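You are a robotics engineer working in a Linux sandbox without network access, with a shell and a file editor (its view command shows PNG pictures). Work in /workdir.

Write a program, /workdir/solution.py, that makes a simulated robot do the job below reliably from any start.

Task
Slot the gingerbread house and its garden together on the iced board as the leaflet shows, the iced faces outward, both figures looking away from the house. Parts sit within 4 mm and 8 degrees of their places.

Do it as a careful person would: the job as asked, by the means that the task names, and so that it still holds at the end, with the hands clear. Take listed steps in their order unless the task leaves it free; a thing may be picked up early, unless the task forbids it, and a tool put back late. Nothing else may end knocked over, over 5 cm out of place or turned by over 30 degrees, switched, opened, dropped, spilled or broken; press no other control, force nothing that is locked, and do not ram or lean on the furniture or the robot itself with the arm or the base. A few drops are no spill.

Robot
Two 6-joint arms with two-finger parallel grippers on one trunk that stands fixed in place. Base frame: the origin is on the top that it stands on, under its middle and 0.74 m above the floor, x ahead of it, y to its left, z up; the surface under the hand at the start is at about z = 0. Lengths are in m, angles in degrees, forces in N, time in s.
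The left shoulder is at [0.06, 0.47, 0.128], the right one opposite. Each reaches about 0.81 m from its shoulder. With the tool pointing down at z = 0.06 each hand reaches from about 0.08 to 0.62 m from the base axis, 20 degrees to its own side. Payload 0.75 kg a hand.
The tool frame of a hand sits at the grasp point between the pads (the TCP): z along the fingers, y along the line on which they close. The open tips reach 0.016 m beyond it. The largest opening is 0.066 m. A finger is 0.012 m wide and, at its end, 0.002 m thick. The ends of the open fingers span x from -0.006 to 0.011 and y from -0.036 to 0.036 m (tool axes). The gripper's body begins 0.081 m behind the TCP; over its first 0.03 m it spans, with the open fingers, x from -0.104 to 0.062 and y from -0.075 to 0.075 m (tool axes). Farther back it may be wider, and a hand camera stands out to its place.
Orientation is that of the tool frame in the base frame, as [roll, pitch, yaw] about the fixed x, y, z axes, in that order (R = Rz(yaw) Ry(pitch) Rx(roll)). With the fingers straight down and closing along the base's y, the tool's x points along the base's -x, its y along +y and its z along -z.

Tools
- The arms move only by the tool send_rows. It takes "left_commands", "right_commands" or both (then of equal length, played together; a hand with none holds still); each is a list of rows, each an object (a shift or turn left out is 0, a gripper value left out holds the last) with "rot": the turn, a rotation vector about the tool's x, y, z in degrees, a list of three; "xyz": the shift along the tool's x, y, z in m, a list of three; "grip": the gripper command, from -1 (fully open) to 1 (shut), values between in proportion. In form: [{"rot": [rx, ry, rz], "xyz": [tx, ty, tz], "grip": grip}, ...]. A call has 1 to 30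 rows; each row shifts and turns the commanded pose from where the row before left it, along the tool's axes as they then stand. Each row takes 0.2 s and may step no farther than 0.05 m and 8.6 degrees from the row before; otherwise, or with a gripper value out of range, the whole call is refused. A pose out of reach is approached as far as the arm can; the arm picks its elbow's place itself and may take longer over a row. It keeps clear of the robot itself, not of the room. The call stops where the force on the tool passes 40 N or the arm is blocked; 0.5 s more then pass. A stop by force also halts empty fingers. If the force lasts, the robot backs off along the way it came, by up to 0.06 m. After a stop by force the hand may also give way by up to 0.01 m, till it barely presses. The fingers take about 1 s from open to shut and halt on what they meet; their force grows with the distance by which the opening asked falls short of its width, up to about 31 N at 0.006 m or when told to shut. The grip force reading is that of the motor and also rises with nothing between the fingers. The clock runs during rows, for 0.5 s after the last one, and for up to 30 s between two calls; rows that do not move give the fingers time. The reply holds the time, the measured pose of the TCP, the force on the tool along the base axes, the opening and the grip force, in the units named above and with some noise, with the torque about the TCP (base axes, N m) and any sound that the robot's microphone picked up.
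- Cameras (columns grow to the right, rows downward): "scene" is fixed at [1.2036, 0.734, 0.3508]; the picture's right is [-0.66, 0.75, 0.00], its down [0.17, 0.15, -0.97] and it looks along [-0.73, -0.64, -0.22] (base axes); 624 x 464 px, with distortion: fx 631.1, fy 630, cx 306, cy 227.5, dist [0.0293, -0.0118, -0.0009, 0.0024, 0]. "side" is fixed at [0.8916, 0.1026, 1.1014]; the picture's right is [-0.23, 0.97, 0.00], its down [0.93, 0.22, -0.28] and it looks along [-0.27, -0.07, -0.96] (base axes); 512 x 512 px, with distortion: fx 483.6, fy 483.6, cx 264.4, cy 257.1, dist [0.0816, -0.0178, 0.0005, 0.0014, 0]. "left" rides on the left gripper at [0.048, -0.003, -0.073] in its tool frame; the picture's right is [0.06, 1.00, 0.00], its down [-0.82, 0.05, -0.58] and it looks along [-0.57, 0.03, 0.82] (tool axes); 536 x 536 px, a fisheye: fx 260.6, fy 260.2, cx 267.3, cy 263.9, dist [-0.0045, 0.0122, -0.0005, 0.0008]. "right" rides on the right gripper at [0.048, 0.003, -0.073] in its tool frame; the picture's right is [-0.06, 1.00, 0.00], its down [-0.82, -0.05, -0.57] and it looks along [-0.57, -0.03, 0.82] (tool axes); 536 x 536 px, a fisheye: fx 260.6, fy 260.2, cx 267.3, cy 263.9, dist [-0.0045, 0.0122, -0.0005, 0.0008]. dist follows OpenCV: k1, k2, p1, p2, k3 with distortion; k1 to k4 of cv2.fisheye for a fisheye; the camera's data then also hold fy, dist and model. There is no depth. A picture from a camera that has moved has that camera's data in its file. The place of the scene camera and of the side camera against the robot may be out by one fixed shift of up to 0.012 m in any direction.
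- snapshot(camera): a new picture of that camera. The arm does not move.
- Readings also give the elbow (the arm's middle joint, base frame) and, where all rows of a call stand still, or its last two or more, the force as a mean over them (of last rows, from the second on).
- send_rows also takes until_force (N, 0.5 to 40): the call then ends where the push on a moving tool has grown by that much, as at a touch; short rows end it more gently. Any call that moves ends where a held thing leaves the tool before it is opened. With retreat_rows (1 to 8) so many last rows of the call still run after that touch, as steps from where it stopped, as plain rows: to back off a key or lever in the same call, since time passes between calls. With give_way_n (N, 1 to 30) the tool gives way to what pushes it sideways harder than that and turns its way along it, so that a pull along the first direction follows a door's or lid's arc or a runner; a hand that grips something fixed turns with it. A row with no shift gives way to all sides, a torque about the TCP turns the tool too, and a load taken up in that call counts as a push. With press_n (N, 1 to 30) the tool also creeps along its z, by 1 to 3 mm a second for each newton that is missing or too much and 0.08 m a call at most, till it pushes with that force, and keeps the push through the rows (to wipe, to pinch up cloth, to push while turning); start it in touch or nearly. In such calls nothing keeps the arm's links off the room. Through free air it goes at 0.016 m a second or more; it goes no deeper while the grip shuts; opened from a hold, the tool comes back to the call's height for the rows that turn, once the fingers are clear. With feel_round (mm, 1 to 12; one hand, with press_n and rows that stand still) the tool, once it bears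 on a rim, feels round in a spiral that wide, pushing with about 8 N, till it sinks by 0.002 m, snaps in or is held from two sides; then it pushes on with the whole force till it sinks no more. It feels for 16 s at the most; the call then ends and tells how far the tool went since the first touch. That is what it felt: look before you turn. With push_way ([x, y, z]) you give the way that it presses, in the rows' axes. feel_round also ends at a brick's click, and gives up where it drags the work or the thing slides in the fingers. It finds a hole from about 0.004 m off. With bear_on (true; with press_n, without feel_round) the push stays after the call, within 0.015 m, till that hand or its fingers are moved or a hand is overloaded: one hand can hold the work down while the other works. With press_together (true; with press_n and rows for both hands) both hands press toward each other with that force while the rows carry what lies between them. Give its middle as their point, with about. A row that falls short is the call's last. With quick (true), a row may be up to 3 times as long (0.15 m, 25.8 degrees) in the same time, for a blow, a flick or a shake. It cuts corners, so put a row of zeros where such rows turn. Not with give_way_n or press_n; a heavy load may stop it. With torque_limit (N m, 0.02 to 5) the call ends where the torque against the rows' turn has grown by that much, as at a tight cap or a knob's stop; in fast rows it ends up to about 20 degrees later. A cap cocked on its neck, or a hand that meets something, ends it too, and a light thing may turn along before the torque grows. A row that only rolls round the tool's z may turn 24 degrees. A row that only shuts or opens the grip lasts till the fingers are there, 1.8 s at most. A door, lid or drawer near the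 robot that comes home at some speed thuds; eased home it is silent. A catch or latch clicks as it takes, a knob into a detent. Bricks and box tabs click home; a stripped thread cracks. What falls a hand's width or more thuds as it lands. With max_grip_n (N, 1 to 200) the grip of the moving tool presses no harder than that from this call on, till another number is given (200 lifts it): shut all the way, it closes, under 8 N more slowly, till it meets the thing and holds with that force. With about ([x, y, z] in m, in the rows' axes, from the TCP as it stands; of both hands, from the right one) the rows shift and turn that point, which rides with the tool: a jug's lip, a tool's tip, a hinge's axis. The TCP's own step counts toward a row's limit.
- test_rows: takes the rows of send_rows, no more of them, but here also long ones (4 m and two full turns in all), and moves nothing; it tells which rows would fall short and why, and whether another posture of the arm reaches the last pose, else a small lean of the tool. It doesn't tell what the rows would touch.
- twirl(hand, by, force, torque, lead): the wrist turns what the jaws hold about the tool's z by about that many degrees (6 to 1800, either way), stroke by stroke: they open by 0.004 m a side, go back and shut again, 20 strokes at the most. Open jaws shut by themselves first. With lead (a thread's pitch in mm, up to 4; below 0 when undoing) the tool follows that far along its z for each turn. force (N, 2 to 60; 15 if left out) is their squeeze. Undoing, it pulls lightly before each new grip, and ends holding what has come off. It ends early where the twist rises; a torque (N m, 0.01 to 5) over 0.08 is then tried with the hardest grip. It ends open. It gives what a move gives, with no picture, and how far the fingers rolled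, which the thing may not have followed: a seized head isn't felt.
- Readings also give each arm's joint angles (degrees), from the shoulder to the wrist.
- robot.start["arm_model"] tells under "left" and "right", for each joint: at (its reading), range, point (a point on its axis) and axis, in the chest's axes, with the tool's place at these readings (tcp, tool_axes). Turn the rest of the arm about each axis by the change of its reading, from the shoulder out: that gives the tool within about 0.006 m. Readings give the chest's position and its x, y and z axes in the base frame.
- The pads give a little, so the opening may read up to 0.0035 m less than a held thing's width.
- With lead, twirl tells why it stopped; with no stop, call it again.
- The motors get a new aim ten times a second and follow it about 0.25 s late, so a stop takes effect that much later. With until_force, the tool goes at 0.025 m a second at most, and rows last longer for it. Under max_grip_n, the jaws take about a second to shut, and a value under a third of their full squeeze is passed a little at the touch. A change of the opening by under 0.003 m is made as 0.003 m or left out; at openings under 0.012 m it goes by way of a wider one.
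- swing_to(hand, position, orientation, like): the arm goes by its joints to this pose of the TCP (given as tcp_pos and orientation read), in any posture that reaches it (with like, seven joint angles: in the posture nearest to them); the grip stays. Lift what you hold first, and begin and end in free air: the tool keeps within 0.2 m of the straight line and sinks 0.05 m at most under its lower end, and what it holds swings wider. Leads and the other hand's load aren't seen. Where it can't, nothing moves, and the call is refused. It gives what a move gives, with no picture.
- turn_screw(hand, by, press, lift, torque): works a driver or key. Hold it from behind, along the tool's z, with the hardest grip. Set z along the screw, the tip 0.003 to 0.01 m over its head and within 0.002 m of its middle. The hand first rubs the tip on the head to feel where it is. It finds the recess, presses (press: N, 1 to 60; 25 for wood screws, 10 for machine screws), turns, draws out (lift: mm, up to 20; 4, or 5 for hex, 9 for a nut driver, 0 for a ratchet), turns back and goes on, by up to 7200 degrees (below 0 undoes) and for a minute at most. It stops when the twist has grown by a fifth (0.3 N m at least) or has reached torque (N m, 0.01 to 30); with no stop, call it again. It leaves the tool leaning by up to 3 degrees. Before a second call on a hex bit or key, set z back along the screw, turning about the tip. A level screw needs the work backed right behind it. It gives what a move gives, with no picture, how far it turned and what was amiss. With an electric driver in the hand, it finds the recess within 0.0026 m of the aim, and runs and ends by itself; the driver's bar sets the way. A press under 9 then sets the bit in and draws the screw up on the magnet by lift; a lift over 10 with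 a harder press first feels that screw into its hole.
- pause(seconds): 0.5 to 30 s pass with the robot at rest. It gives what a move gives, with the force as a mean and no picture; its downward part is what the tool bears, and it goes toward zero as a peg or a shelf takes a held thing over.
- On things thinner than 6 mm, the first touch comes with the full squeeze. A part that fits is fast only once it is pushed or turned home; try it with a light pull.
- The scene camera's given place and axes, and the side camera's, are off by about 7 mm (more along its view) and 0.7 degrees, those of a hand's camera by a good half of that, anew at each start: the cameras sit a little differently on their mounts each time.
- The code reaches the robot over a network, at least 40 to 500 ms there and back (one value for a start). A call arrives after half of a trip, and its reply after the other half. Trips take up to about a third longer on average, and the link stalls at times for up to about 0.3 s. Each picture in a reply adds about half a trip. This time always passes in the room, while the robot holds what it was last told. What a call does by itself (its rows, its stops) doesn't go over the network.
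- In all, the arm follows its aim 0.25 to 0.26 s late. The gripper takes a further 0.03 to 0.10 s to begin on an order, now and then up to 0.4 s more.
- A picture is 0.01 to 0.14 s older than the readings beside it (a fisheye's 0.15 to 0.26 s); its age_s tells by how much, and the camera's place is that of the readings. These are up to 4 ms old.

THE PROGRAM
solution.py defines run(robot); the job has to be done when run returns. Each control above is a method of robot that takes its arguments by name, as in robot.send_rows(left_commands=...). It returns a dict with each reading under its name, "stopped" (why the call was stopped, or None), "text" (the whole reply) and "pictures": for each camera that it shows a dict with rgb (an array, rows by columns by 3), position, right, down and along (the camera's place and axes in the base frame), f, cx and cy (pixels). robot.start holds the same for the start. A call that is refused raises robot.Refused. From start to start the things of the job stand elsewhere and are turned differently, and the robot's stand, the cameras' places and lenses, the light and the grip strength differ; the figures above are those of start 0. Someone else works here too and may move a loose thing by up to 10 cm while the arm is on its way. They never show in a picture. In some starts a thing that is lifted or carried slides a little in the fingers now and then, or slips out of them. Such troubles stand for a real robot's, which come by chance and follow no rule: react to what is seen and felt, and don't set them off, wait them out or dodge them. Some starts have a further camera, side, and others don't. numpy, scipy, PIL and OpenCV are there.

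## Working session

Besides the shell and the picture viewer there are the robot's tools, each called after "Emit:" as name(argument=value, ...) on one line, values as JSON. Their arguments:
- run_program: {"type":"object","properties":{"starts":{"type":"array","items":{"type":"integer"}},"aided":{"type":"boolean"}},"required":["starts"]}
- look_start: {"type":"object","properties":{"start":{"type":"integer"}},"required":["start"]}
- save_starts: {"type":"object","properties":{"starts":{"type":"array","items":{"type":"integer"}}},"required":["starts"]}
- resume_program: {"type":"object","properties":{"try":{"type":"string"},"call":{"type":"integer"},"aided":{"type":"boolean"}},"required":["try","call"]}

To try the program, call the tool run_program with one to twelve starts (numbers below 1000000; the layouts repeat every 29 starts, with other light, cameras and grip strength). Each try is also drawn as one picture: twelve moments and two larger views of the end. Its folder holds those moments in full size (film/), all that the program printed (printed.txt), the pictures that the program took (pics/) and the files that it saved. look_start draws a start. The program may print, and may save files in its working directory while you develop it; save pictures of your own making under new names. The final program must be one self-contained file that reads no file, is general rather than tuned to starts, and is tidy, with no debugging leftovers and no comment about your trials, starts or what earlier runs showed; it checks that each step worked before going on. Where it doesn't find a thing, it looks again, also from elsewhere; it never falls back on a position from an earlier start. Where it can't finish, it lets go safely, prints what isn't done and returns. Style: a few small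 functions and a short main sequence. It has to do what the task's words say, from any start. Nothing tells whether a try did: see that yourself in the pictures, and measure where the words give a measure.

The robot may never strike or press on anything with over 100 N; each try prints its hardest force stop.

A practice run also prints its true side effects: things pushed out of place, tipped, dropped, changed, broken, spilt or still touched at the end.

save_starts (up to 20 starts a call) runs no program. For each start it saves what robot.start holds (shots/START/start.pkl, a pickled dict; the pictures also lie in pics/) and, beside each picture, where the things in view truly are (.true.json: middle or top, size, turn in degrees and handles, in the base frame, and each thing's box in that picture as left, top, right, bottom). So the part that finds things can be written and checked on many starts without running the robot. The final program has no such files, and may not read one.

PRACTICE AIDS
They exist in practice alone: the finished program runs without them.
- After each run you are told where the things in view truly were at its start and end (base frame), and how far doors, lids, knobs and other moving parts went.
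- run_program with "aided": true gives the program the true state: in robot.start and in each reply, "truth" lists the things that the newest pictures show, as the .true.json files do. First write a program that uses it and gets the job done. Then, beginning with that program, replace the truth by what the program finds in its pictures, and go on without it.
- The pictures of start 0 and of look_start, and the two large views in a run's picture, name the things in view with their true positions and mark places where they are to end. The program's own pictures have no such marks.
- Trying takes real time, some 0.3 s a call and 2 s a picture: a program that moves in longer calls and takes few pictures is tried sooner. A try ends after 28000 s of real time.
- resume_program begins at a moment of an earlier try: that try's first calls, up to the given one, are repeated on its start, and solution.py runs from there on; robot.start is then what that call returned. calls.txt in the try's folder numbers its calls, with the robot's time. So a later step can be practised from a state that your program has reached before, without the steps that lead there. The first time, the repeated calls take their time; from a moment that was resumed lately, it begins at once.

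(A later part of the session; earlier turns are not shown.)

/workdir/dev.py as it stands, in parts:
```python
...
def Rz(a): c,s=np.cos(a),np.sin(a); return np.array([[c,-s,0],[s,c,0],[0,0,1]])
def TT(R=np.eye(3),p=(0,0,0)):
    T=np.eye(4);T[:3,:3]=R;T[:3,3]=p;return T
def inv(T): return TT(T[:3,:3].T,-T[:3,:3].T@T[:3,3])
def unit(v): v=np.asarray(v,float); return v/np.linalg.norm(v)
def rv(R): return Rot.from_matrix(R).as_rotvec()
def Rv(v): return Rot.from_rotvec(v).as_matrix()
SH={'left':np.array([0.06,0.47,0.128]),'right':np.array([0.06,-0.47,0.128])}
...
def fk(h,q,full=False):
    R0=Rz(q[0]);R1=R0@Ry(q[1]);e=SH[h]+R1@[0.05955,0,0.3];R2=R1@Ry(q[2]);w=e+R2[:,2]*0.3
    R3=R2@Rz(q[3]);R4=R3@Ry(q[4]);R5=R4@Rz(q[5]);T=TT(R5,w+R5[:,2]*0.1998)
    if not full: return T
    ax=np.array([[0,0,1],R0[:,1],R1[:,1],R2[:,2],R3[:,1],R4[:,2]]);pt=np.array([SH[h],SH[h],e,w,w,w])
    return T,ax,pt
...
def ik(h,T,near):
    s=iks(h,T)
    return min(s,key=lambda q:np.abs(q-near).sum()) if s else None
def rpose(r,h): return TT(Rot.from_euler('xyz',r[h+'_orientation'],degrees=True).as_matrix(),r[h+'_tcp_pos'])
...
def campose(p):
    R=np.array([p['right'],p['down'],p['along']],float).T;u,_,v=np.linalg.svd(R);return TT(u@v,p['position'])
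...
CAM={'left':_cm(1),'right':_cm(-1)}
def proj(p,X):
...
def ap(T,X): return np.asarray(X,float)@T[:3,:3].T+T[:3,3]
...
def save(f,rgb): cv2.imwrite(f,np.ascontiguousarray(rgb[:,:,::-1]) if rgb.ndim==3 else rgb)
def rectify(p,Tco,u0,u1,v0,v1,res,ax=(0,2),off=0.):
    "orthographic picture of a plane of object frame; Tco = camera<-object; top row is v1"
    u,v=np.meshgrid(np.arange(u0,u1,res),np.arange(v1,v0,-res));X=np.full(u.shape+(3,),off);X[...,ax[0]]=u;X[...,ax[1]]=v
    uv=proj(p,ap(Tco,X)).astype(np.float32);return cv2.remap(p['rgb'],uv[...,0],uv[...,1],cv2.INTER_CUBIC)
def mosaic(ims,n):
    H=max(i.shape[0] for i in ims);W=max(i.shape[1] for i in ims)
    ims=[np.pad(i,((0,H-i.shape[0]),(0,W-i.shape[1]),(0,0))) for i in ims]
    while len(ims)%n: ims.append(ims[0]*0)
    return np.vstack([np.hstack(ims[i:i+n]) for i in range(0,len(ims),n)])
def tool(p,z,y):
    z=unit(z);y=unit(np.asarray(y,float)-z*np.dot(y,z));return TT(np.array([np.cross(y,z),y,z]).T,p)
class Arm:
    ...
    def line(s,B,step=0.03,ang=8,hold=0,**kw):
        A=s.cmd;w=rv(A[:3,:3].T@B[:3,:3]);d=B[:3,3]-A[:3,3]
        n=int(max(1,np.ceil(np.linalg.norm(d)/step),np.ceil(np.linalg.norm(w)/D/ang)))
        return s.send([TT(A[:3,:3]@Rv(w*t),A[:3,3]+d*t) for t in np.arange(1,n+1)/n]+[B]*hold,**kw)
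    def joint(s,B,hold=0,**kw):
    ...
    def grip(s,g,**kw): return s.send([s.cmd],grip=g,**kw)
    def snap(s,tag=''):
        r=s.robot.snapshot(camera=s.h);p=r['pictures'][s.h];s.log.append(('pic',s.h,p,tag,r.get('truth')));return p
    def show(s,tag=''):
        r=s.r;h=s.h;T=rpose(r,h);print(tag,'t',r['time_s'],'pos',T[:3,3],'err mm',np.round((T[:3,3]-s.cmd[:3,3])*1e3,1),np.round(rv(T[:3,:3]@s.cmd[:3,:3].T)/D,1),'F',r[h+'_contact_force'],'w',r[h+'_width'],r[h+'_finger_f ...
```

View /workdir/w/m.png

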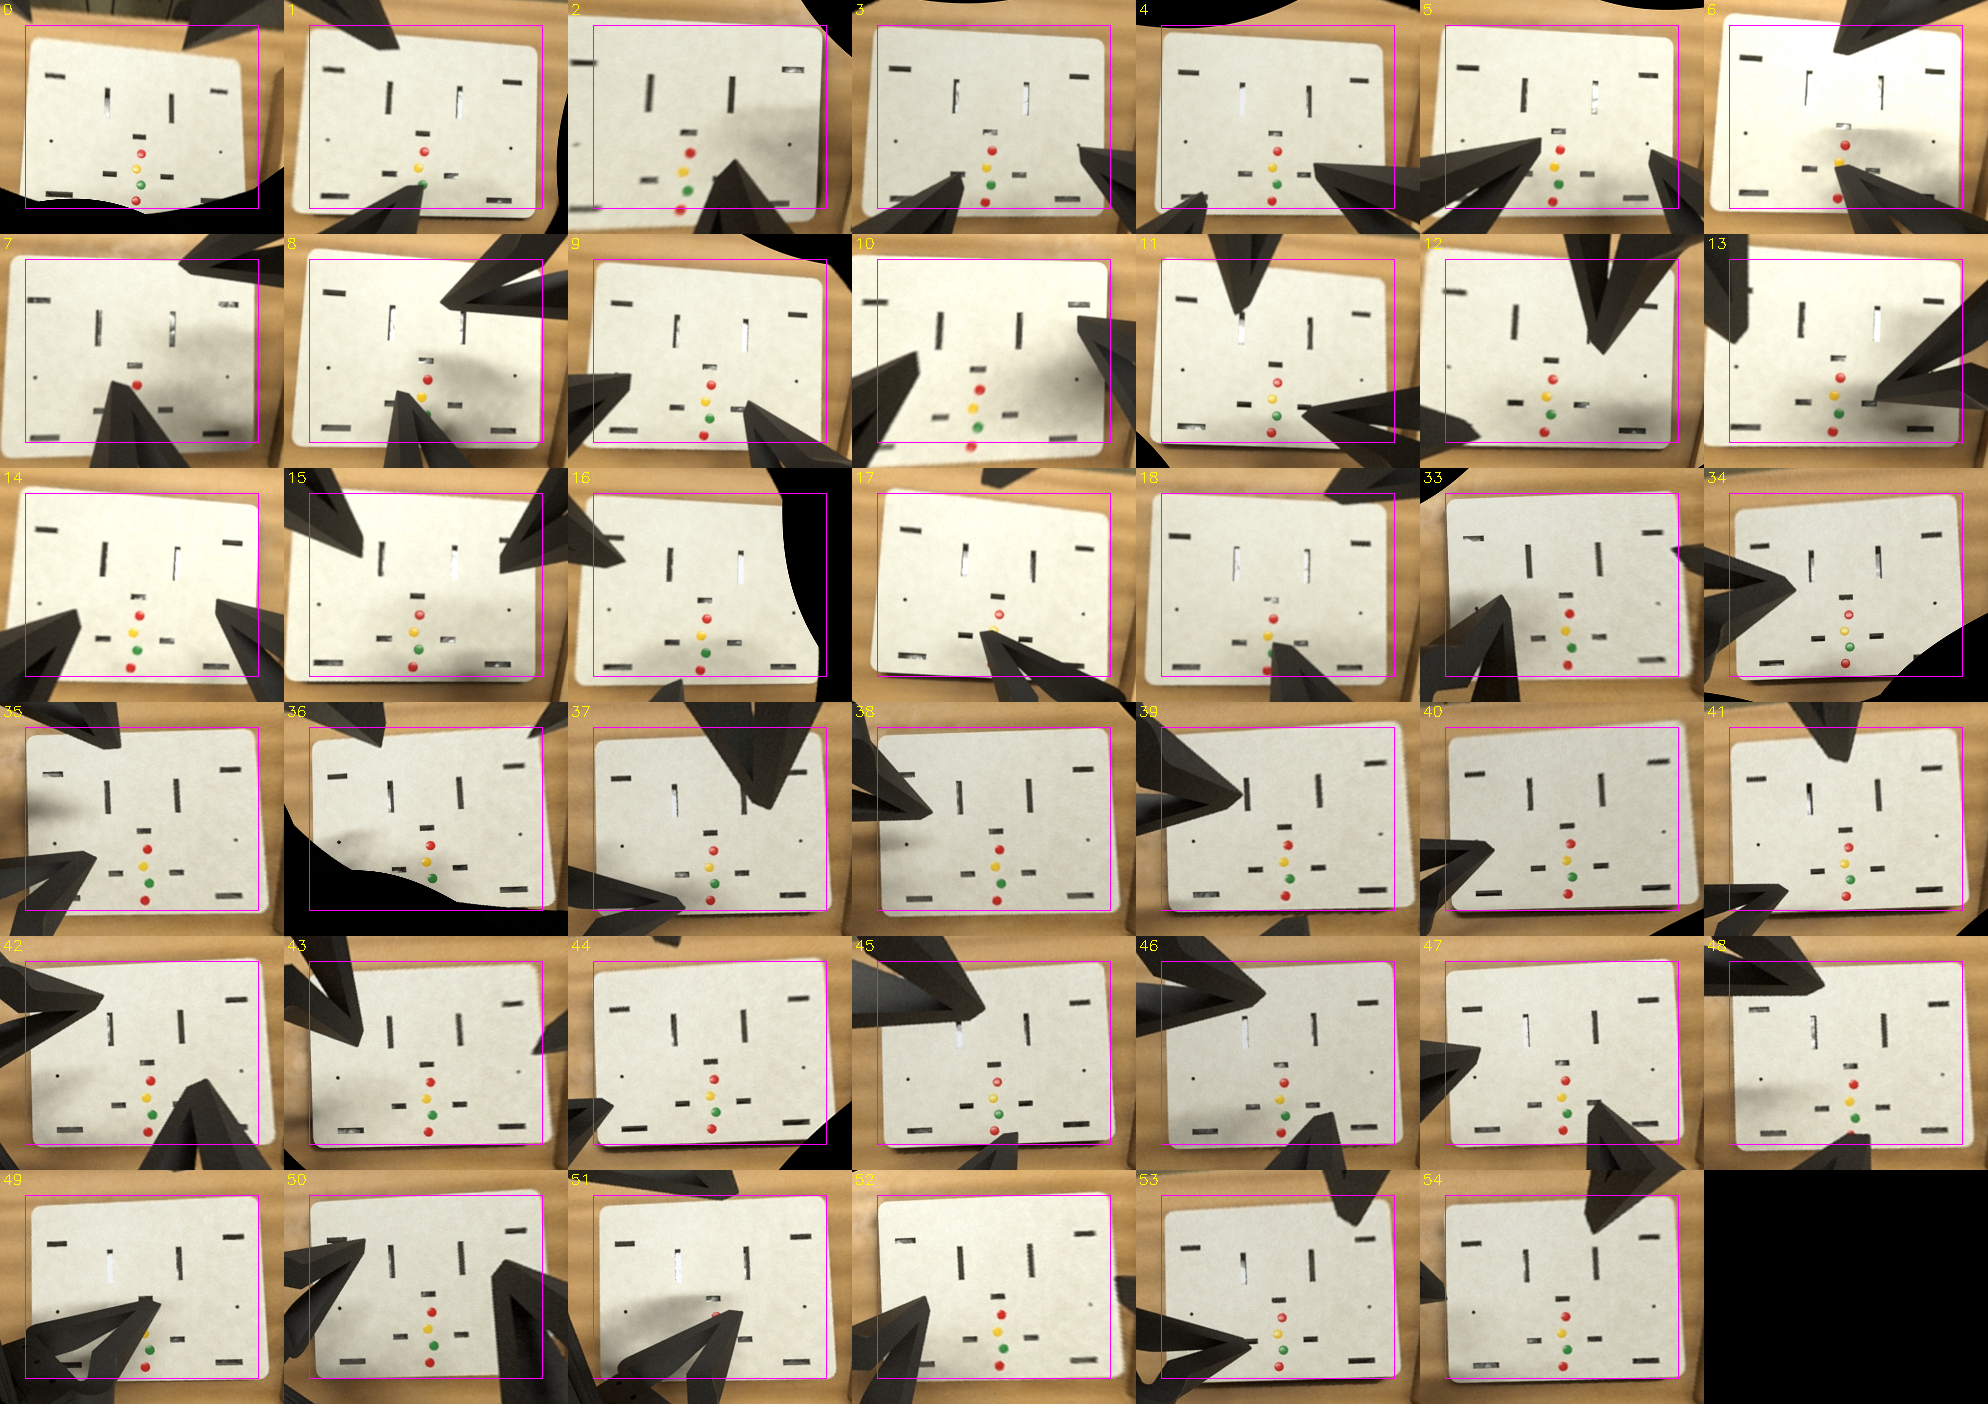

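```bash
cd /workdir; cat > ef.py <<'E'
from dev import *
from scipy.ndimage import map_coordinates, gaussian_filter1d
def poly_samples(P,step,trim=0.0,closed=True):
    P=np.asarray(P,float);X=[];Tn=[];I=[]
    for i,(a,b) in enumerate(zip(P,np.roll(P,-1,0))):
        if not closed and i==len(P)-1: break
        L=np.linalg.norm(b-a)
        if L<=2*trim: continue
        n=max(1,int((L-2*trim)/step));t=(trim+(np.arange(n)+.5)/n*(L-2*trim))/L
        X.append(a+t[:,None]*(b-a));Tn.append(np.tile((b-a)/L,(n,1)));I+= [i]*n
    return np.vstack(X),np.vstack(Tn),np.array(I)
def se3(d): return TT(Rv(d[3:]),d[:3])
def lin(p): 
    if 'lin' not in p: p['lin']=p['rgb'].astype(np.float32)
    return p['lin']
def profiles(img,uv,nn,R,ds=0.5):
    s=np.arange(-R,R+1e-6,ds);P=(uv[:,None,:]+s[None,:,None]*nn[:,None,:]).astype(np.float32)
    return s,cv2.remap(img,P[...,0],P[...,1],cv2.INTER_CUBIC,borderMode=cv2.BORDER_REPLICATE)
def edge_meas(p,img,T,X,Tn,N,R,thr):
    "N = outward normal in the object frame; img scalar, brighter inside"
    Xc=ap(T,X);uv=proj(p,Xc);t=proj(p,ap(T,X+Tn*1e-4))-uv;t/=np.linalg.norm(t,axis=1)[:,None]
    nn=np.c_[t[:,1],-t[:,0]];nn*=np.sign(np.sum(nn*(proj(p,ap(T,X+N*1e-4))-uv),1))[:,None]
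    s,pr=profiles(img,uv,nn,R+2);g=-gaussian_filter1d(pr,1.5,axis=1,order=1)*2
    g[:,:4]=0;g[:,-4:]=0
    k=np.argmax(g,1);k=np.clip(k,1,len(s)-2);i=np.arange(len(k));a,b,c=g[i,k-1],g[i,k],g[i,k+1]
    off=s[k]+0.5*0.5*(a-c)/np.minimum(a-2*b+c,-1e-6)
    ok=(b>thr)&(k>4)&(k<len(s)-5)&(np.hypot(uv[:,0]-p['cx'],uv[:,1]-p['cy'])<285)&(uv>3).all(1)&(uv<532).all(1)
    return uv+nn*off[:,None],nn,ok,off
def fit(p,img,T,X,Tn,N,Rs=(25,15,8,4,3),thr=6):
    for R in Rs:
        m,nn,ok,_=edge_meas(p,img,T,X,Tn,N,R,thr)
        for it in range(6):
            f=lambda T:np.sum((proj(p,ap(T,X[ok]))-m[ok])*nn[ok],1)
            r=f(T);J=np.array([(f(T@se3(e*1e-6))-r)/1e-6 for e in np.eye(6)]).T
            sc=max(0.3,1.5*np.median(np.abs(r)));w=1/(1+(r/sc)**2)**2 if it>1 else 1/(1+(r/sc)**2)
            H=J.T@(J*w[:,None])+np.diag([1e3]*3+[30]*3);T=T@se3(-np.linalg.solve(H,J.T@(w*r)))
    r=f(T);return T,np.median(np.abs(r)),(np.abs(r)<0.7).sum(),H
def rect(cx,cy,a,b,z=0): return [[cx-a/2,cy-b/2,z],[cx+a/2,cy-b/2,z],[cx+a/2,cy+b/2,z],[cx-a/2,cy+b/2,z]]
E
python3 - <<'E'
from ef import *
log=pickle.load(open('runs/005_start0/log.pkl','rb'))
P=[e for e in log if e[0]=='pic']
Tb=TT(Rz(-92*D),[0.527,-0.053,0.018])
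X,Tn,_=poly_samples(rect(0,0,.28,.22),0.003,0.015);N=np.c_[Tn[:,1],-Tn[:,0],0*Tn[:,0]]
out={};acc=[]
for i,e in enumerate(P):
    if e[3]!='board': continue
    p=e[2];img=cv2.GaussianBlur(lin(p)[:,:,2],(0,0),0.6)
    T,r,n,H=fit(p,img,inv(campose(p))@Tb,X,Tn,N,Rs=(35,25,15,8,4,3),thr=12)
    E=inv(campose(p))@Tb@inv(T)
    print(i,round(r,2),n,np.round(E[:3,3]*1e3,1),np.round(rv(E[:3,:3])/D,1),end=' | ')
    if i%2: print()
    if r<0.25 and n>140: out[i]=T;acc.append(rectify(p,T,-.15,.15,-.12,.12,0.0002,ax=(0,1)))
pickle.dump(out,open('w/b0.pkl','wb'))
m=np.median(np.array(acc),0).astype(np.uint8);save('w/m.png',m)
E
```

```text
0 0.05 194 [ 2.1 -3.  -2.2] [-3.4  1.  -3.3] | 1 0.07 247 [-1.   4.8  0.4] [ 2.4 -0.9 -4. ] | 
2 0.07 261 [-2.8  0.3  8.2] [ 3.4  3.6 -1. ] | 3 0.06 243 [-8.4  1.9  0.5] [ 2.2  4.  -0.1] | 
4 0.06 249 [-7.8  3.2 -0.5] [ 2.5  3.7 -0.1] | 5 0.06 237 [-7.5  4.7 -1.3] [ 3.2  3.3 -0.4] | 
6 0.05 224 [-9.6 -9.1  6.7] [-3.3  2.8 -2.7] | 7 0.05 227 [-9.2 -6.2  7.9] [-2.3  4.  -0.4] | 
8 0.04 227 [-12.1  -6.2   5.4] [-2.   4.2 -2.4] | 9 0.05 244 [-8.6  5.1  1.2] [ 3.3  3.  -2.4] | 
10 0.07 240 [-6.8 -2.2  9. ] [0.7 4.7 0.1] | 11 0.06 240 [-3.5 -9.3  2.3] [-3.8  1.8 -2.4] | 
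12 0.08 235 [ 1.2 -3.   5.2] [ 1.2 -2.6 -3.5] | 13 0.05 223 [ -0.7 -10.2  10.9] [-2.9 -2.4 -2.8] | 
14 0.05 240 [-10.9   2.3   4.4] [ 1.5  4.4 -2.7] | 15 0.08 246 [ 2.4 -7.7  3.7] [-2.4 -2.2 -3. ] | 
16 0.05 190 [-0.2  3.9  2.9] [ 3.8 -0.3 -2.1] | 17 0.06 253 [-11.   -9.   -1.5] [-1.   3.7 -3.9] | 
18 0.07 258 [-8.5 -7.   3. ] [-2.3  3.9 -0.8] | 33 0.08 251 [ 2.3  3.  -3.5] [ 0.8 -1.6  2.2] | 
34 0.05 220 [-0.5 -1.5 -6. ] [-1.  -1.8  2.3] | 35 0.06 247 [ 1.8 -2.2 -4.5] [-1.1 -1.8  1.9] | 
36 0.06 171 [-1.1 -0.3 -4.2] [-0.8 -1.2  2.9] | 37 0.06 212 [ 1.1 -1.4 -2. ] [-1.3 -1.2  2.1] | 
38 0.05 262 [ 2.  -1.2 -2.8] [-0.8 -2.   1.4] | 39 0.05 259 [ 3.9  1.8 -2. ] [-1.3 -1.9  2.4] | 
40 0.04 269 [ 3.5 -1.  -5.2] [-1.  -1.3  3. ] | 41 0.05 257 [ 2.3 -1.  -4.9] [-0.9 -1.7  2.6] | 
42 0.05 227 [ 4.1  1.7 -3.2] [-0.4 -2.2  2.4] | 43 0.06 250 [-0.6 -0.8 -3.1] [-0.7 -0.4  2.8] | 
44 0.06 264 [ 2.2 -0.9 -4.5] [-0.7 -1.7  2.6] | 45 0.06 234 [ 4.3  0.2 -5.3] [-0.3 -1.9  2.7] | 
46 0.04 225 [ 4.   0.2 -3.9] [-0.4 -2.1  2.2] | 47 0.04 248 [ 4.8  2.3 -4.6] [ 0.4 -2.   2.4] | 
48 0.06 239 [ 2.9 -0.5 -2.7] [-0.8 -2.   1.8] | 49 0.06 245 [ 3.1 -1.1 -3.8] [-1.  -1.8  2.3] | 
50 0.05 209 [ 5.5  4.4 -4. ] [ 0.3 -1.8  3.1] | 51 0.07 252 [ 3.6 -0.6 -3.7] [-0.8 -2.   2.3] | 
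52 0.07 260 [ 2.6  2.8 -3.3] [ 0.5 -1.8  2.3] | 53 0.06 247 [ 1.7 -1.1 -3.7] [-1.1 -1.3  2.6] | 
54 0.06 269 [-1.3 -1.  -3. ] [-1.2 -0.7  2.3] | 
```

View /workdir/w/m.png

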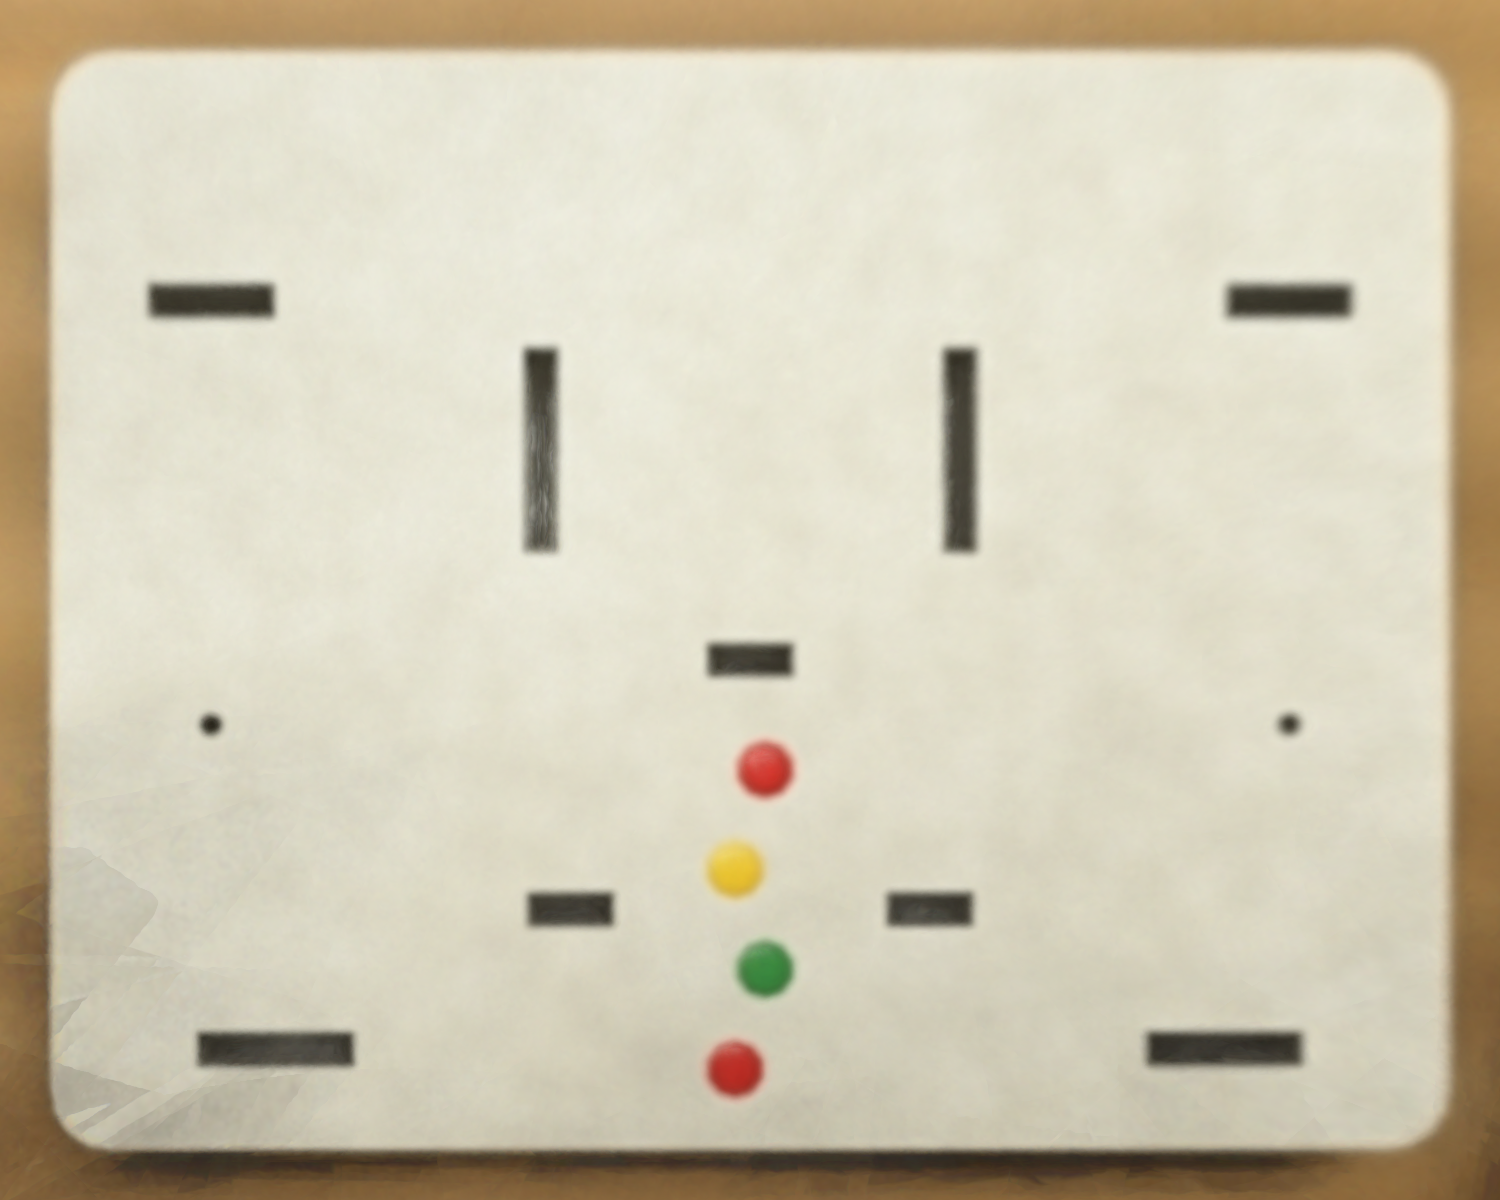

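```bash
cd /workdir; cat > cal0.py <<'E'
from ef import *
from scipy.optimize import least_squares
log=pickle.load(open('runs/005_start0/log.pkl','rb'))
P=[];last={}
for e in log:
    if e[0]=='move': last[e[1]]=e
    else: P.append(e+(last[e[1]],))
out=pickle.load(open('w/b0.pkl','rb'))
S=[(108,60,25,7),(-108,60,25,7),(42,30,7,41),(-42,30,7,41),(0,-12,17,7),(36,-62,17,7),(-36,-62,17,7),(95,-90,31,7),(-95,-90,31,7)]
for s in S:
    X,Tn,I=poly_samples(rect(*np.array(s)*1e-3),0.001,0.002);N=np.c_[Tn[:,1],-Tn[:,0],0*Tn[:,0]];res=[[],[],[],[]]
    for i,T in out.items():
        p=P[i][2];img=-lin(p)[:,:,1]
        m,nn,ok,off=edge_meas(p,img,T,X,Tn,N,2.5,20)
        sc=np.sum((proj(p,ap(T,X+N*1e-3))-proj(p,ap(T,X)))*nn,1)
        for k in range(4): res[k]+=list((off/sc)[ok&(I==k)&(sc>1.2)])
    print(s,[round(np.median(r),2) if r else None for r in res])
for h in ('right','left'):
    I=[i for i in out if P[i][1]==h]
    # read camera -> nominal mount
    Ms=[inv(rpose(P[i][5][3],h))@campose(P[i][2]) for i in I];print(np.mean([M[:3,3] for M in Ms],0),np.std([M[:3,3] for M in Ms],0))
    M=TT(Rot.from_matrix([M[:3,:3] for M in Ms]).mean().as_matrix(),np.mean([M[:3,3] for M in Ms],0))
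    Q=[ik(h,campose(P[i][2])@inv(M),rq(P[i][5][3],h)) for i in I]
    def grav(q):
        T,ax,pt=fk(h,q,True);ms=[(1.0,(pt[1]+pt[2])/2,1),(0.9,(pt[2]+pt[3])/2,2),(0.9,ap(T,[-0.02,0,-0.1]),5)]
        return np.array([sum(m*9.81*np.cross(c-pt[j],[0,0,-1])@ax[j] for m,c,k in ms if k>=j) for j in range(6)])
    G=np.array([grav(q) for q in Q])
    Sg=np.array([ik(h,P[i][5][2],q)-q for i,q in zip(I,Q)])
    def res(x,mode):
        Tb=TT(Rz(-92*D+x[0]),[0.527+x[1],-0.053+x[2],0.018]);r=[]
        for i,q,g,s in zip(I,Q,G,Sg):
            dq=x[3:9]+(mode>0)*x[15:21]*g+(mode>1)*x[21:27]*np.tanh(g/0.05)+(mode>2)*x[27:33]*np.tanh(s/0.002)
            C=fk(h,q+dq)@M@se3(x[9:15]);E=inv(C)@Tb@inv(out[i]);r+=[*E[:3,3]*1e3,*rv(E[:3,:3])/D*4]
        return np.r_[r,x[:3]/[0.01,.0005,.0005],x[3:9]/0.05,x[9:12]/0.004,x[12:15]/0.01,x[15:21]/0.05,x[21:33]/0.02]
    for mode in range(4):
        s=least_squares(res,np.zeros(33),args=(mode,),x_scale=0.01);r=s.fun[:len(I)*6].reshape(-1,6)
        print(h,mode,'rms mm',r[:,:3].std(0),'deg',r[:,3:].std(0)/4);x=s.x
        print('  off',x[3:9]/D,'cam',x[9:12]*1e3,x[12:15]/D,'\n  comp',x[15:21]/D,'bl',x[21:27]/D,'dir',x[27:33]/D)
    print('cmd-read deg\n',np.round(Sg/D,2)[:12])
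E
python3 cal0.py
```

```text
(108, 60, 25, 7) [np.float64(-0.19), np.float64(-0.23), np.float64(-0.2), np.float64(0.28)]
(-108, 60, 25, 7) [np.float64(-0.12), np.float64(0.17), np.float64(-0.28), np.float64(0.01)]
(42, 30, 7, 41) [np.float64(0.11), np.float64(-0.3), np.float64(-0.2), np.float64(0.01)]
(-42, 30, 7, 41) [np.float64(-0.08), np.float64(-0.08), np.float64(-0.1), np.float64(-0.06)]
(0, -12, 17, 7) [np.float64(-0.27), np.float64(0.01), np.float64(-0.01), np.float64(0.02)]
(36, -62, 17, 7) [np.float64(-0.41), np.float64(-0.03), np.float64(0.05), np.float64(0.1)]
(-36, -62, 17, 7) [np.float64(-0.46), np.float64(0.04), np.float64(0.02), np.float64(-0.07)]
(95, -90, 31, 7) [np.float64(-0.46), np.float64(-0.1), np.float64(0.1), np.float64(0.04)]
(-95, -90, 31, 7) [np.float64(-0.37), np.float64(0.08), np.float64(0.08), np.float64(0.05)]
[ 0.0477  0.0027 -0.0725] [0.0003 0.0004 0.0003]
right 0 rms mm [0.4015 0.4766 0.53  ] deg [0.0662 0.0678 0.0937]
  off [ 1.5498  0.4831 -0.6327 -4.3317  0.7191 -0.3823] cam [-0.9523 -1.2535  0.8505] [ 0.0066 -0.0436 -0.0294] 
  comp [0. 0. 0. 0. 0. 0.] bl [0. 0. 0. 0. 0. 0.] dir [0. 0. 0. 0. 0. 0.]
right 1 rms mm [0.378  0.453  0.4103] deg [0.0765 0.0597 0.0926]
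  off [ 1.5556  0.5803 -2.2847 -4.3393  0.7094 -0.3437] cam [-0.9156 -1.2473  0.9435] [-0.0016 -0.0294 -0.0183] 
  comp [-0.     -0.0064  0.3808  0.0064  0.237   0.4214] bl [0. 0. 0. 0. 0. 0.] dir [0. 0. 0. 0. 0. 0.]
right 2 rms mm [0.3804 0.4548 0.4025] deg [0.0771 0.0571 0.0931]
  off [ 1.5547  0.5046 -2.0232 -4.3371  0.683  -0.3472] cam [-0.9148 -1.2481  0.9482] [-0.0022 -0.0287 -0.0181] 
  comp [-0.     -0.0069  0.3955 -0.0268  0.167  -0.1811] bl [ 0.      0.0807 -0.3237  0.0126  0.0453  0.0537] dir [0. 0. 0. 0. 0. 0.]
right 3 rms mm [0.3908 0.4408 0.3706] deg [0.0766 0.06   0.0893]
  off [ 1.556   0.5532 -2.3101 -4.3408  0.6611 -0.3537] cam [-0.9026 -1.2443  0.9376] [ 0.0011 -0.0255 -0.0164] 
  comp [-0.     -0.0125  0.473  -0.0313  0.1525 -0.2914] bl [ 0.      0.0885 -0.3696  0.011   0.0618  0.0684] dir [-0.006   0.0164  0.0217 -0.0067 -0.0157 -0.0203]
cmd-read deg
 [[ 0.1   0.68 -0.04 -0.12 -0.19 -0.16]
 [-0.06 -1.99  0.46 -0.12 -0.05 -0.28]
 [-0.1   1.07 -0.87 -0.12  0.24  0.04]
 [ 0.21  0.23  0.33 -0.3  -0.2  -0.21]
 [ 0.03  0.22  0.34  0.04 -0.15 -0.15]
 [ 0.   -0.2   1.39 -0.08 -0.55  0.4 ]
 [-0.06 -0.44  0.4   0.04 -0.35  0.11]
 [ 0.02 -0.12  1.14 -0.3  -0.61 -0.22]
 [ 0.22 -2.07  0.27 -0.25 -0.26 -0.15]
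 [ 0.04  0.49 -0.13  0.03  0.08 -0.18]
 [-0.06  0.29  0.34 -0.13 -0.22 -0.74]
 [ 0.1  -2.44  1.14 -0.05 -0.6  -0.01]]
[ 0.0475 -0.0029 -0.0727] [0.0004 0.0002 0.0002]
left 0 rms mm [0.3694 0.4107 0.6764] deg [0.1027 0.1192 0.0653]
  off [-0.3939 -0.1751  0.4013  1.0725 -0.5834  2.045 ] cam [-1.1421  1.5019 -4.9257] [-0.2908  0.1535  0.2315] 
  comp [0. 0. 0. 0. 0. 0.] bl [0. 0. 0. 0. 0. 0.] dir [0. 0. 0. 0. 0. 0.]
left 1 rms mm [0.3452 0.3993 0.5821] deg [0.1124 0.0854 0.0831]
  off [-0.4189  0.2226 -0.6681  1.1498 -0.6624  1.9678] cam [-1.1935  1.5699 -5.0172] [-0.2868  0.1459  0.2235] 
  comp [ 0.     -0.0374  0.2327 -0.0902  0.2162  0.7233] bl [0. 0. 0. 0. 0. 0.] dir [0. 0. 0. 0. 0. 0.]
left 2 rms mm [0.3401 0.3989 0.5709] deg [0.1114 0.0854 0.0838]
  off [-0.4194  0.2006 -0.6118  1.1475 -0.6796  1.959 ] cam [-1.1927  1.5684 -5.0198] [-0.2838  0.1446  0.2221] 
  comp [ 0.     -0.0382  0.2408 -0.2719  0.1396  0.53  ] bl [ 0.      0.0321 -0.0979  0.0726  0.0533  0.0215] dir [0. 0. 0. 0. 0. 0.]
left 3 rms mm [0.328  0.3714 0.528 ] deg [0.1114 0.0802 0.0827]
  off [-0.4338  0.2034 -0.9886  1.1747 -0.6737  1.9266] cam [-1.1822  1.6888 -5.1281] [-0.2778  0.1454  0.2209] 
  comp [-0.     -0.0338  0.3353 -0.3227  0.1626  0.547 ] bl [ 0.      0.0325 -0.1582  0.0908  0.0335  0.0164] dir [-0.0103 -0.0357 -0.0284  0.002   0.0107  0.0156]
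cmd-read deg
 [[-0.19 -0.05  0.22  0.19 -0.27 -0.06]
 [-0.05 -0.25  1.11 -0.01 -0.84 -0.48]
 [-0.01  0.11  0.42  0.25 -0.11 -0.02]
 [-0.24  0.41  0.52  0.24 -0.6   0.05]
 [ 0.18  0.69 -0.6  -0.14  0.19 -0.33]
 [ 0.11 -0.09  0.93  0.11 -0.43  0.4 ]
 [-0.32 -1.45  0.55 -0.11 -0.36  0.05]
 [-0.29  0.66 -0.5   1.09 -0.58 -0.66]
 [-0.29  0.85 -0.99  0.32  0.57 -0.63]
 [-0.13  0.65 -0.72  1.81 -0.32 -2.23]
 [ 0.09  0.52 -0.42  0.29  0.06  0.09]
 [-0.27 -1.23  0.23  0.63 -0.44 -0.89]]
```

```bash
cd /workdir
cat >> cal0.py <<'E'
    s=least_squares(res,np.zeros(33),args=(0,),x_scale=0.01);pickle.dump((s.x[3:9],M,M@se3(s.x[9:15])),open(f'w/cal0_{h}.pkl','wb'))
E
python3 cal0.py >/dev/null; python3 - <<'E'
from ef import *
log=pickle.load(open('runs/005_start0/log.pkl','rb'))
P=[];last={}
for e in log:
    if e[0]=='move': last[e[1]]=e
    else: P.append(e+(last[e[1]],))
th=json.load(open('shots/0/pics/000_side.true.json'))['things']
ims=[]
for k in (3,2,10,11,12,1,14,13,4,5):
    t=th[k];To=TT(Rz(t['yaw']*D),t['centre']);c=[]
    for e in P:
        if e[3]!='rack': continue
        h=e[1];off,M,M2=pickle.load(open(f'w/cal0_{h}.pkl','rb'))
        C=fk(h,ik(h,campose(e[2])@inv(M),rq(e[5][3],h))+off)@M2;T=inv(C)@To;o=inv(T)[:3,3];uv=proj(e[2],T[:3,3])
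        c.append((abs(o[1])/np.linalg.norm(o)**2*(np.hypot(*(uv-267))<240),T,e[2],np.sign(o[1])))
    c.sort(key=lambda x:-x[0])
    for sc,T,p,sg in c[:3]:
        ims.append(rectify(p,T,-.066,.066,-.052,.052,0.0004,off=0.003*sg));cv2.putText(ims[-1],f"{t['name']} {sg}",(2,14),0,0.5,(255,255,0))
save('w/m.png',mosaic(ims,6))
E
```

```text
(no output)
```

View /workdir/w/m.png

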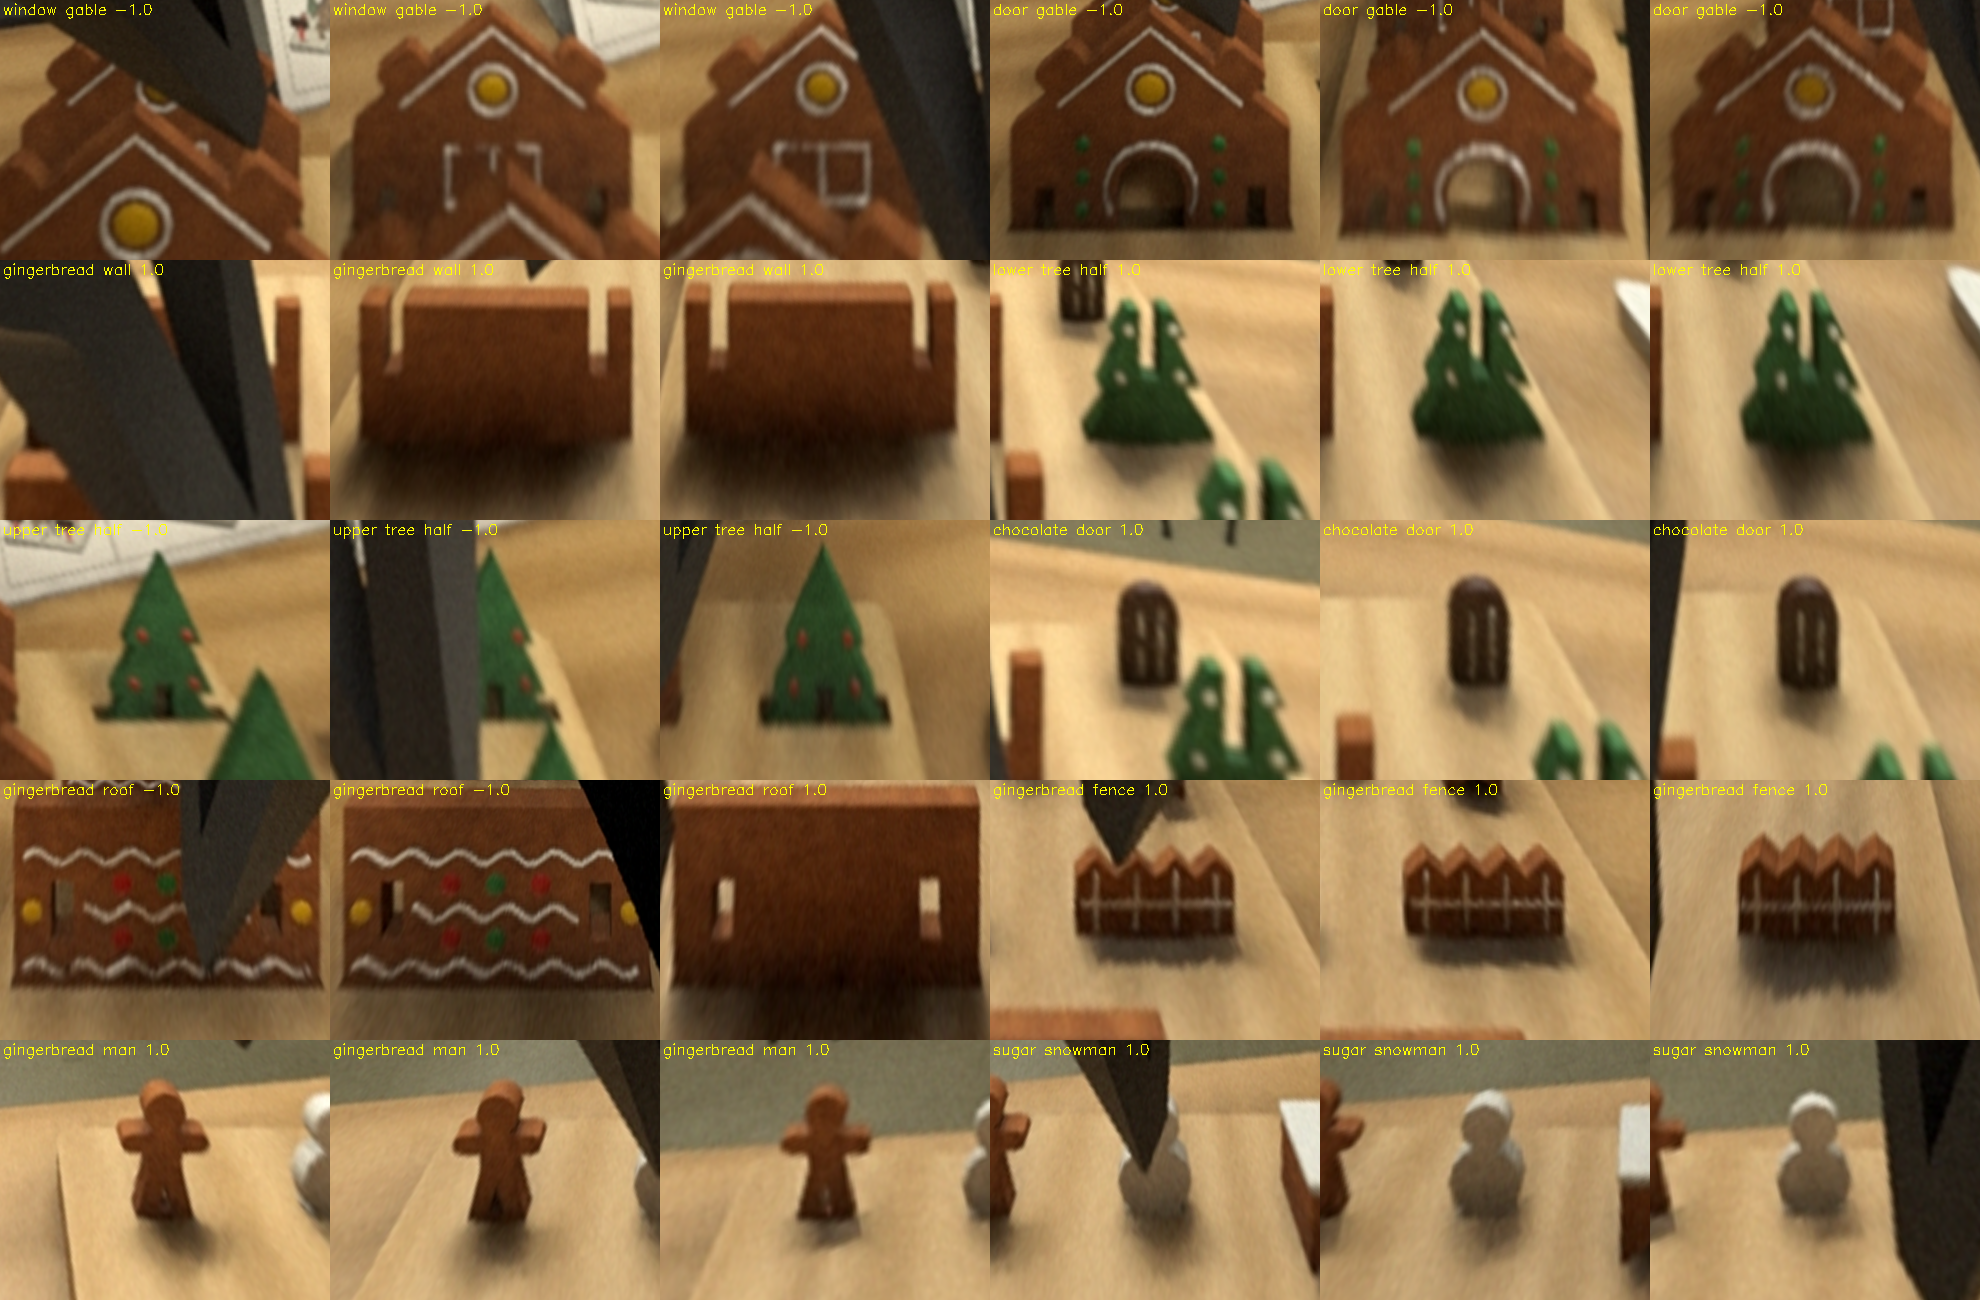

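```bash
cd /workdir; python3 - <<'E'
import json
for s in range(29):
    th=json.load(open(f'shots/{s}/pics/000_side.true.json'))['things']
    print(s,sorted({t['yaw'] for t in th if 'loll' not in t['name'] and 'board' not in t['name']}),end='; ')
E
cat > solution.py <<'E'
import sys; sys.path.insert(0,'/workdir')
from dev import *
CAL={h:pickle.load(open(f'/workdir/w/cal0_{h}.pkl','rb')) for h in SH}
def true(a):
    return fk(a.h,ik(a.h,rpose(a.r,a.h),a.q)+CAL[a.h][0])
def qof(a,T,near=None):
    q=ik(a.h,T,a.q if near is None else near); return None if q is None else q-CAL[a.h][0]
def settle(a,q,n=5,tol=0.0006):
    T=fk(a.h,q)
    for i in range(n):
        M=rpose(a.r,a.h);e=T[:3,3]-M[:3,3];w=rv(T[:3,:3]@M[:3,:3].T)
        if np.linalg.norm(e)<tol: break
        a.line(TT(Rv(w*0.8)@a.cmd[:3,:3],a.cmd[:3,3]+e*0.9),hold=1)
    print('   settle',i,np.round(e*1e3,1))
def run(robot):
    log=[];L=Arm(robot,'left',log);R=Arm(robot,'right',log)
    th=json.load(open('/workdir/shots/0/pics/000_side.true.json'))['things']
    th.append({'name':'chimney','centre':[0.642,0.399,0.037],'yaw':95,'foot_top_z':[0.02,0.055],'size':[0.03,0.03,0.03]})
    L.line(TT(L.cmd[:3,:3],[0.33,0.4,0.25]))
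    for k in (10,2,3,11,12,1,14,13,5,4):
        t=th[k];a,o=(R,L) if t['centre'][1]<0 else (L,R);sg=1 if a is L else -1
        n=Rz(t['yaw']*D)[:,1];u=Rz(t['yaw']*D)[:,0];top=np.r_[t['centre'][:2],t['foot_top_z'][1]]
        c=[]
        for tilt in (0,10,-10,20,-20,30,-30,40,-40,50,-50):
            z=np.array([0,0,-1])*np.cos(tilt*D)+u*np.sin(tilt*D)
            for s in (1,-1):
                G=tool(top-[0,0,0.003 if 'gable' not in t['name'] and 'upper' not in t['name'] else 0.012],z,n*s)
                if ap(G,[-0.104,0,-0.081])[2]<0.05: continue
                q=qof(a,G,np.array([0,0,1.5,0,1.5,0]));qu=qof(a,TT(p=[0,0,0.025])@G,np.array([0,0,1.5,0,1.5,0]))
                if q is not None and qu is not None and qu[2]>14*D and abs(q[5])<150*D: c.append((abs(tilt)+abs(q[5]),G,q,tilt))
        if not c: print('no grasp',t['name']);continue
        _,G,q,tilt=min(c,key=lambda x:x[0]);print(t['name'],tilt,q/D)
        U=TT(p=[0,0,0.025])@G;qu=qof(a,U,q);qh=qu.copy();qh[1]-=0.22
        a.joint(qh,grip=0);a.joint(qu,hold=1);settle(a,qu);a.snap('pre %d'%k)
        a.line(TT(p=[0,0,-0.025])@a.cmd,step=0.01,hold=1);settle(a,q);a.snap('at %d'%k)
        a.grip(1);a.show('grip');a.snap('held %d'%k);back=a.cmd.copy()
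        a.line(TT(p=[0,0,0.028])@a.cmd,step=0.006);a.show('up');a.joint(qh);a.snap('up %d'%k)
        Tg=inv(G)@TT(Rz(t['yaw']*D),t['centre'])
        Tp=TT(Rz(0 if a is L else np.pi),[0.40,sg*0.13,0.17])
        qv=qof(a,Tp@inv(Tg),np.array([0,0,1.5,0,1.5,0]))
        if qv is None: Tp=Tp@TT(Rz(np.pi));qv=qof(a,Tp@inv(Tg),np.array([0,0,1.5,0,1.5,0]))
        a.joint(qv,hold=2);a.snap('air %d'%k);Tp=true(a)@Tg
        for dx,dz,dist in ((0,0,0.125),(0.04,0.03,0.12),(-0.03,-0.02,0.12)):
            cp=Tp[:3,3]+[dx,-sg*dist,dz];z=unit(Tp[:3,3]-cp+[0,0,0.015])
            T=tool(cp,z,[-sg*-1,0,0])
            if T[2,0]>0: T=T@TT(Rz(np.pi))
            T=T@TT(p=-CAM[o.h][:3,3]);qo=qof(o,T,np.array([0,0,1.5,0,0.5,0]))
            if qo is None: print('no view');continue
            o.joint(qo,hold=3);o.snap(('part',k,Tp,true(a)))
        o.line(TT(p=[0,-sg*0.1,0.05])@o.cmd)
        a.joint(qh);a.joint(qu,hold=1);settle(a,qof(a,TT(p=[0,0,0.018])@G,q),n=8,tol=0.0003)
        a.line(TT(p=[0,0,-0.022])@a.cmd,step=0.004,until_force=12);a.show('back');print(np.round((true(a)-G)[:3,3]*1e3,1))
        a.grip(0);a.line(TT(p=[0,0,0.03])@a.cmd);a.joint(qh,grip=-1)
    pickle.dump(log,open('log.pkl','wb'))
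E
```

```text
0 [76.0, 95.0]; 1 [78.0, 89.0]; 2 [80.0, 98.0]; 3 [82.0, 90.0]; 4 [89.0, 98.0]; 5 [90.0, 98.0]; 6 [90.0, 92.0]; 7 [90.0, 94.0]; 8 [76.0, 94.0]; 9 [94.0, 103.0]; 10 [82.0, 87.0]; 11 [86.0, 93.0]; 12 [92.0]; 13 [88.0, 95.0]; 14 [85.0, 97.0]; 15 [94.0, 100.0]; 16 [97.0, 103.0]; 17 [86.0, 96.0]; 18 [93.0, 98.0]; 19 [83.0, 99.0]; 20 [79.0, 101.0]; 21 [90.0, 102.0]; 22 [88.0, 89.0]; 23 [89.0, 91.0]; 24 [81.0, 96.0]; 25 [85.0, 96.0]; 26 [93.0, 94.0]; 27 [86.0, 96.0]; 28 [84.0, 85.0]; 
```

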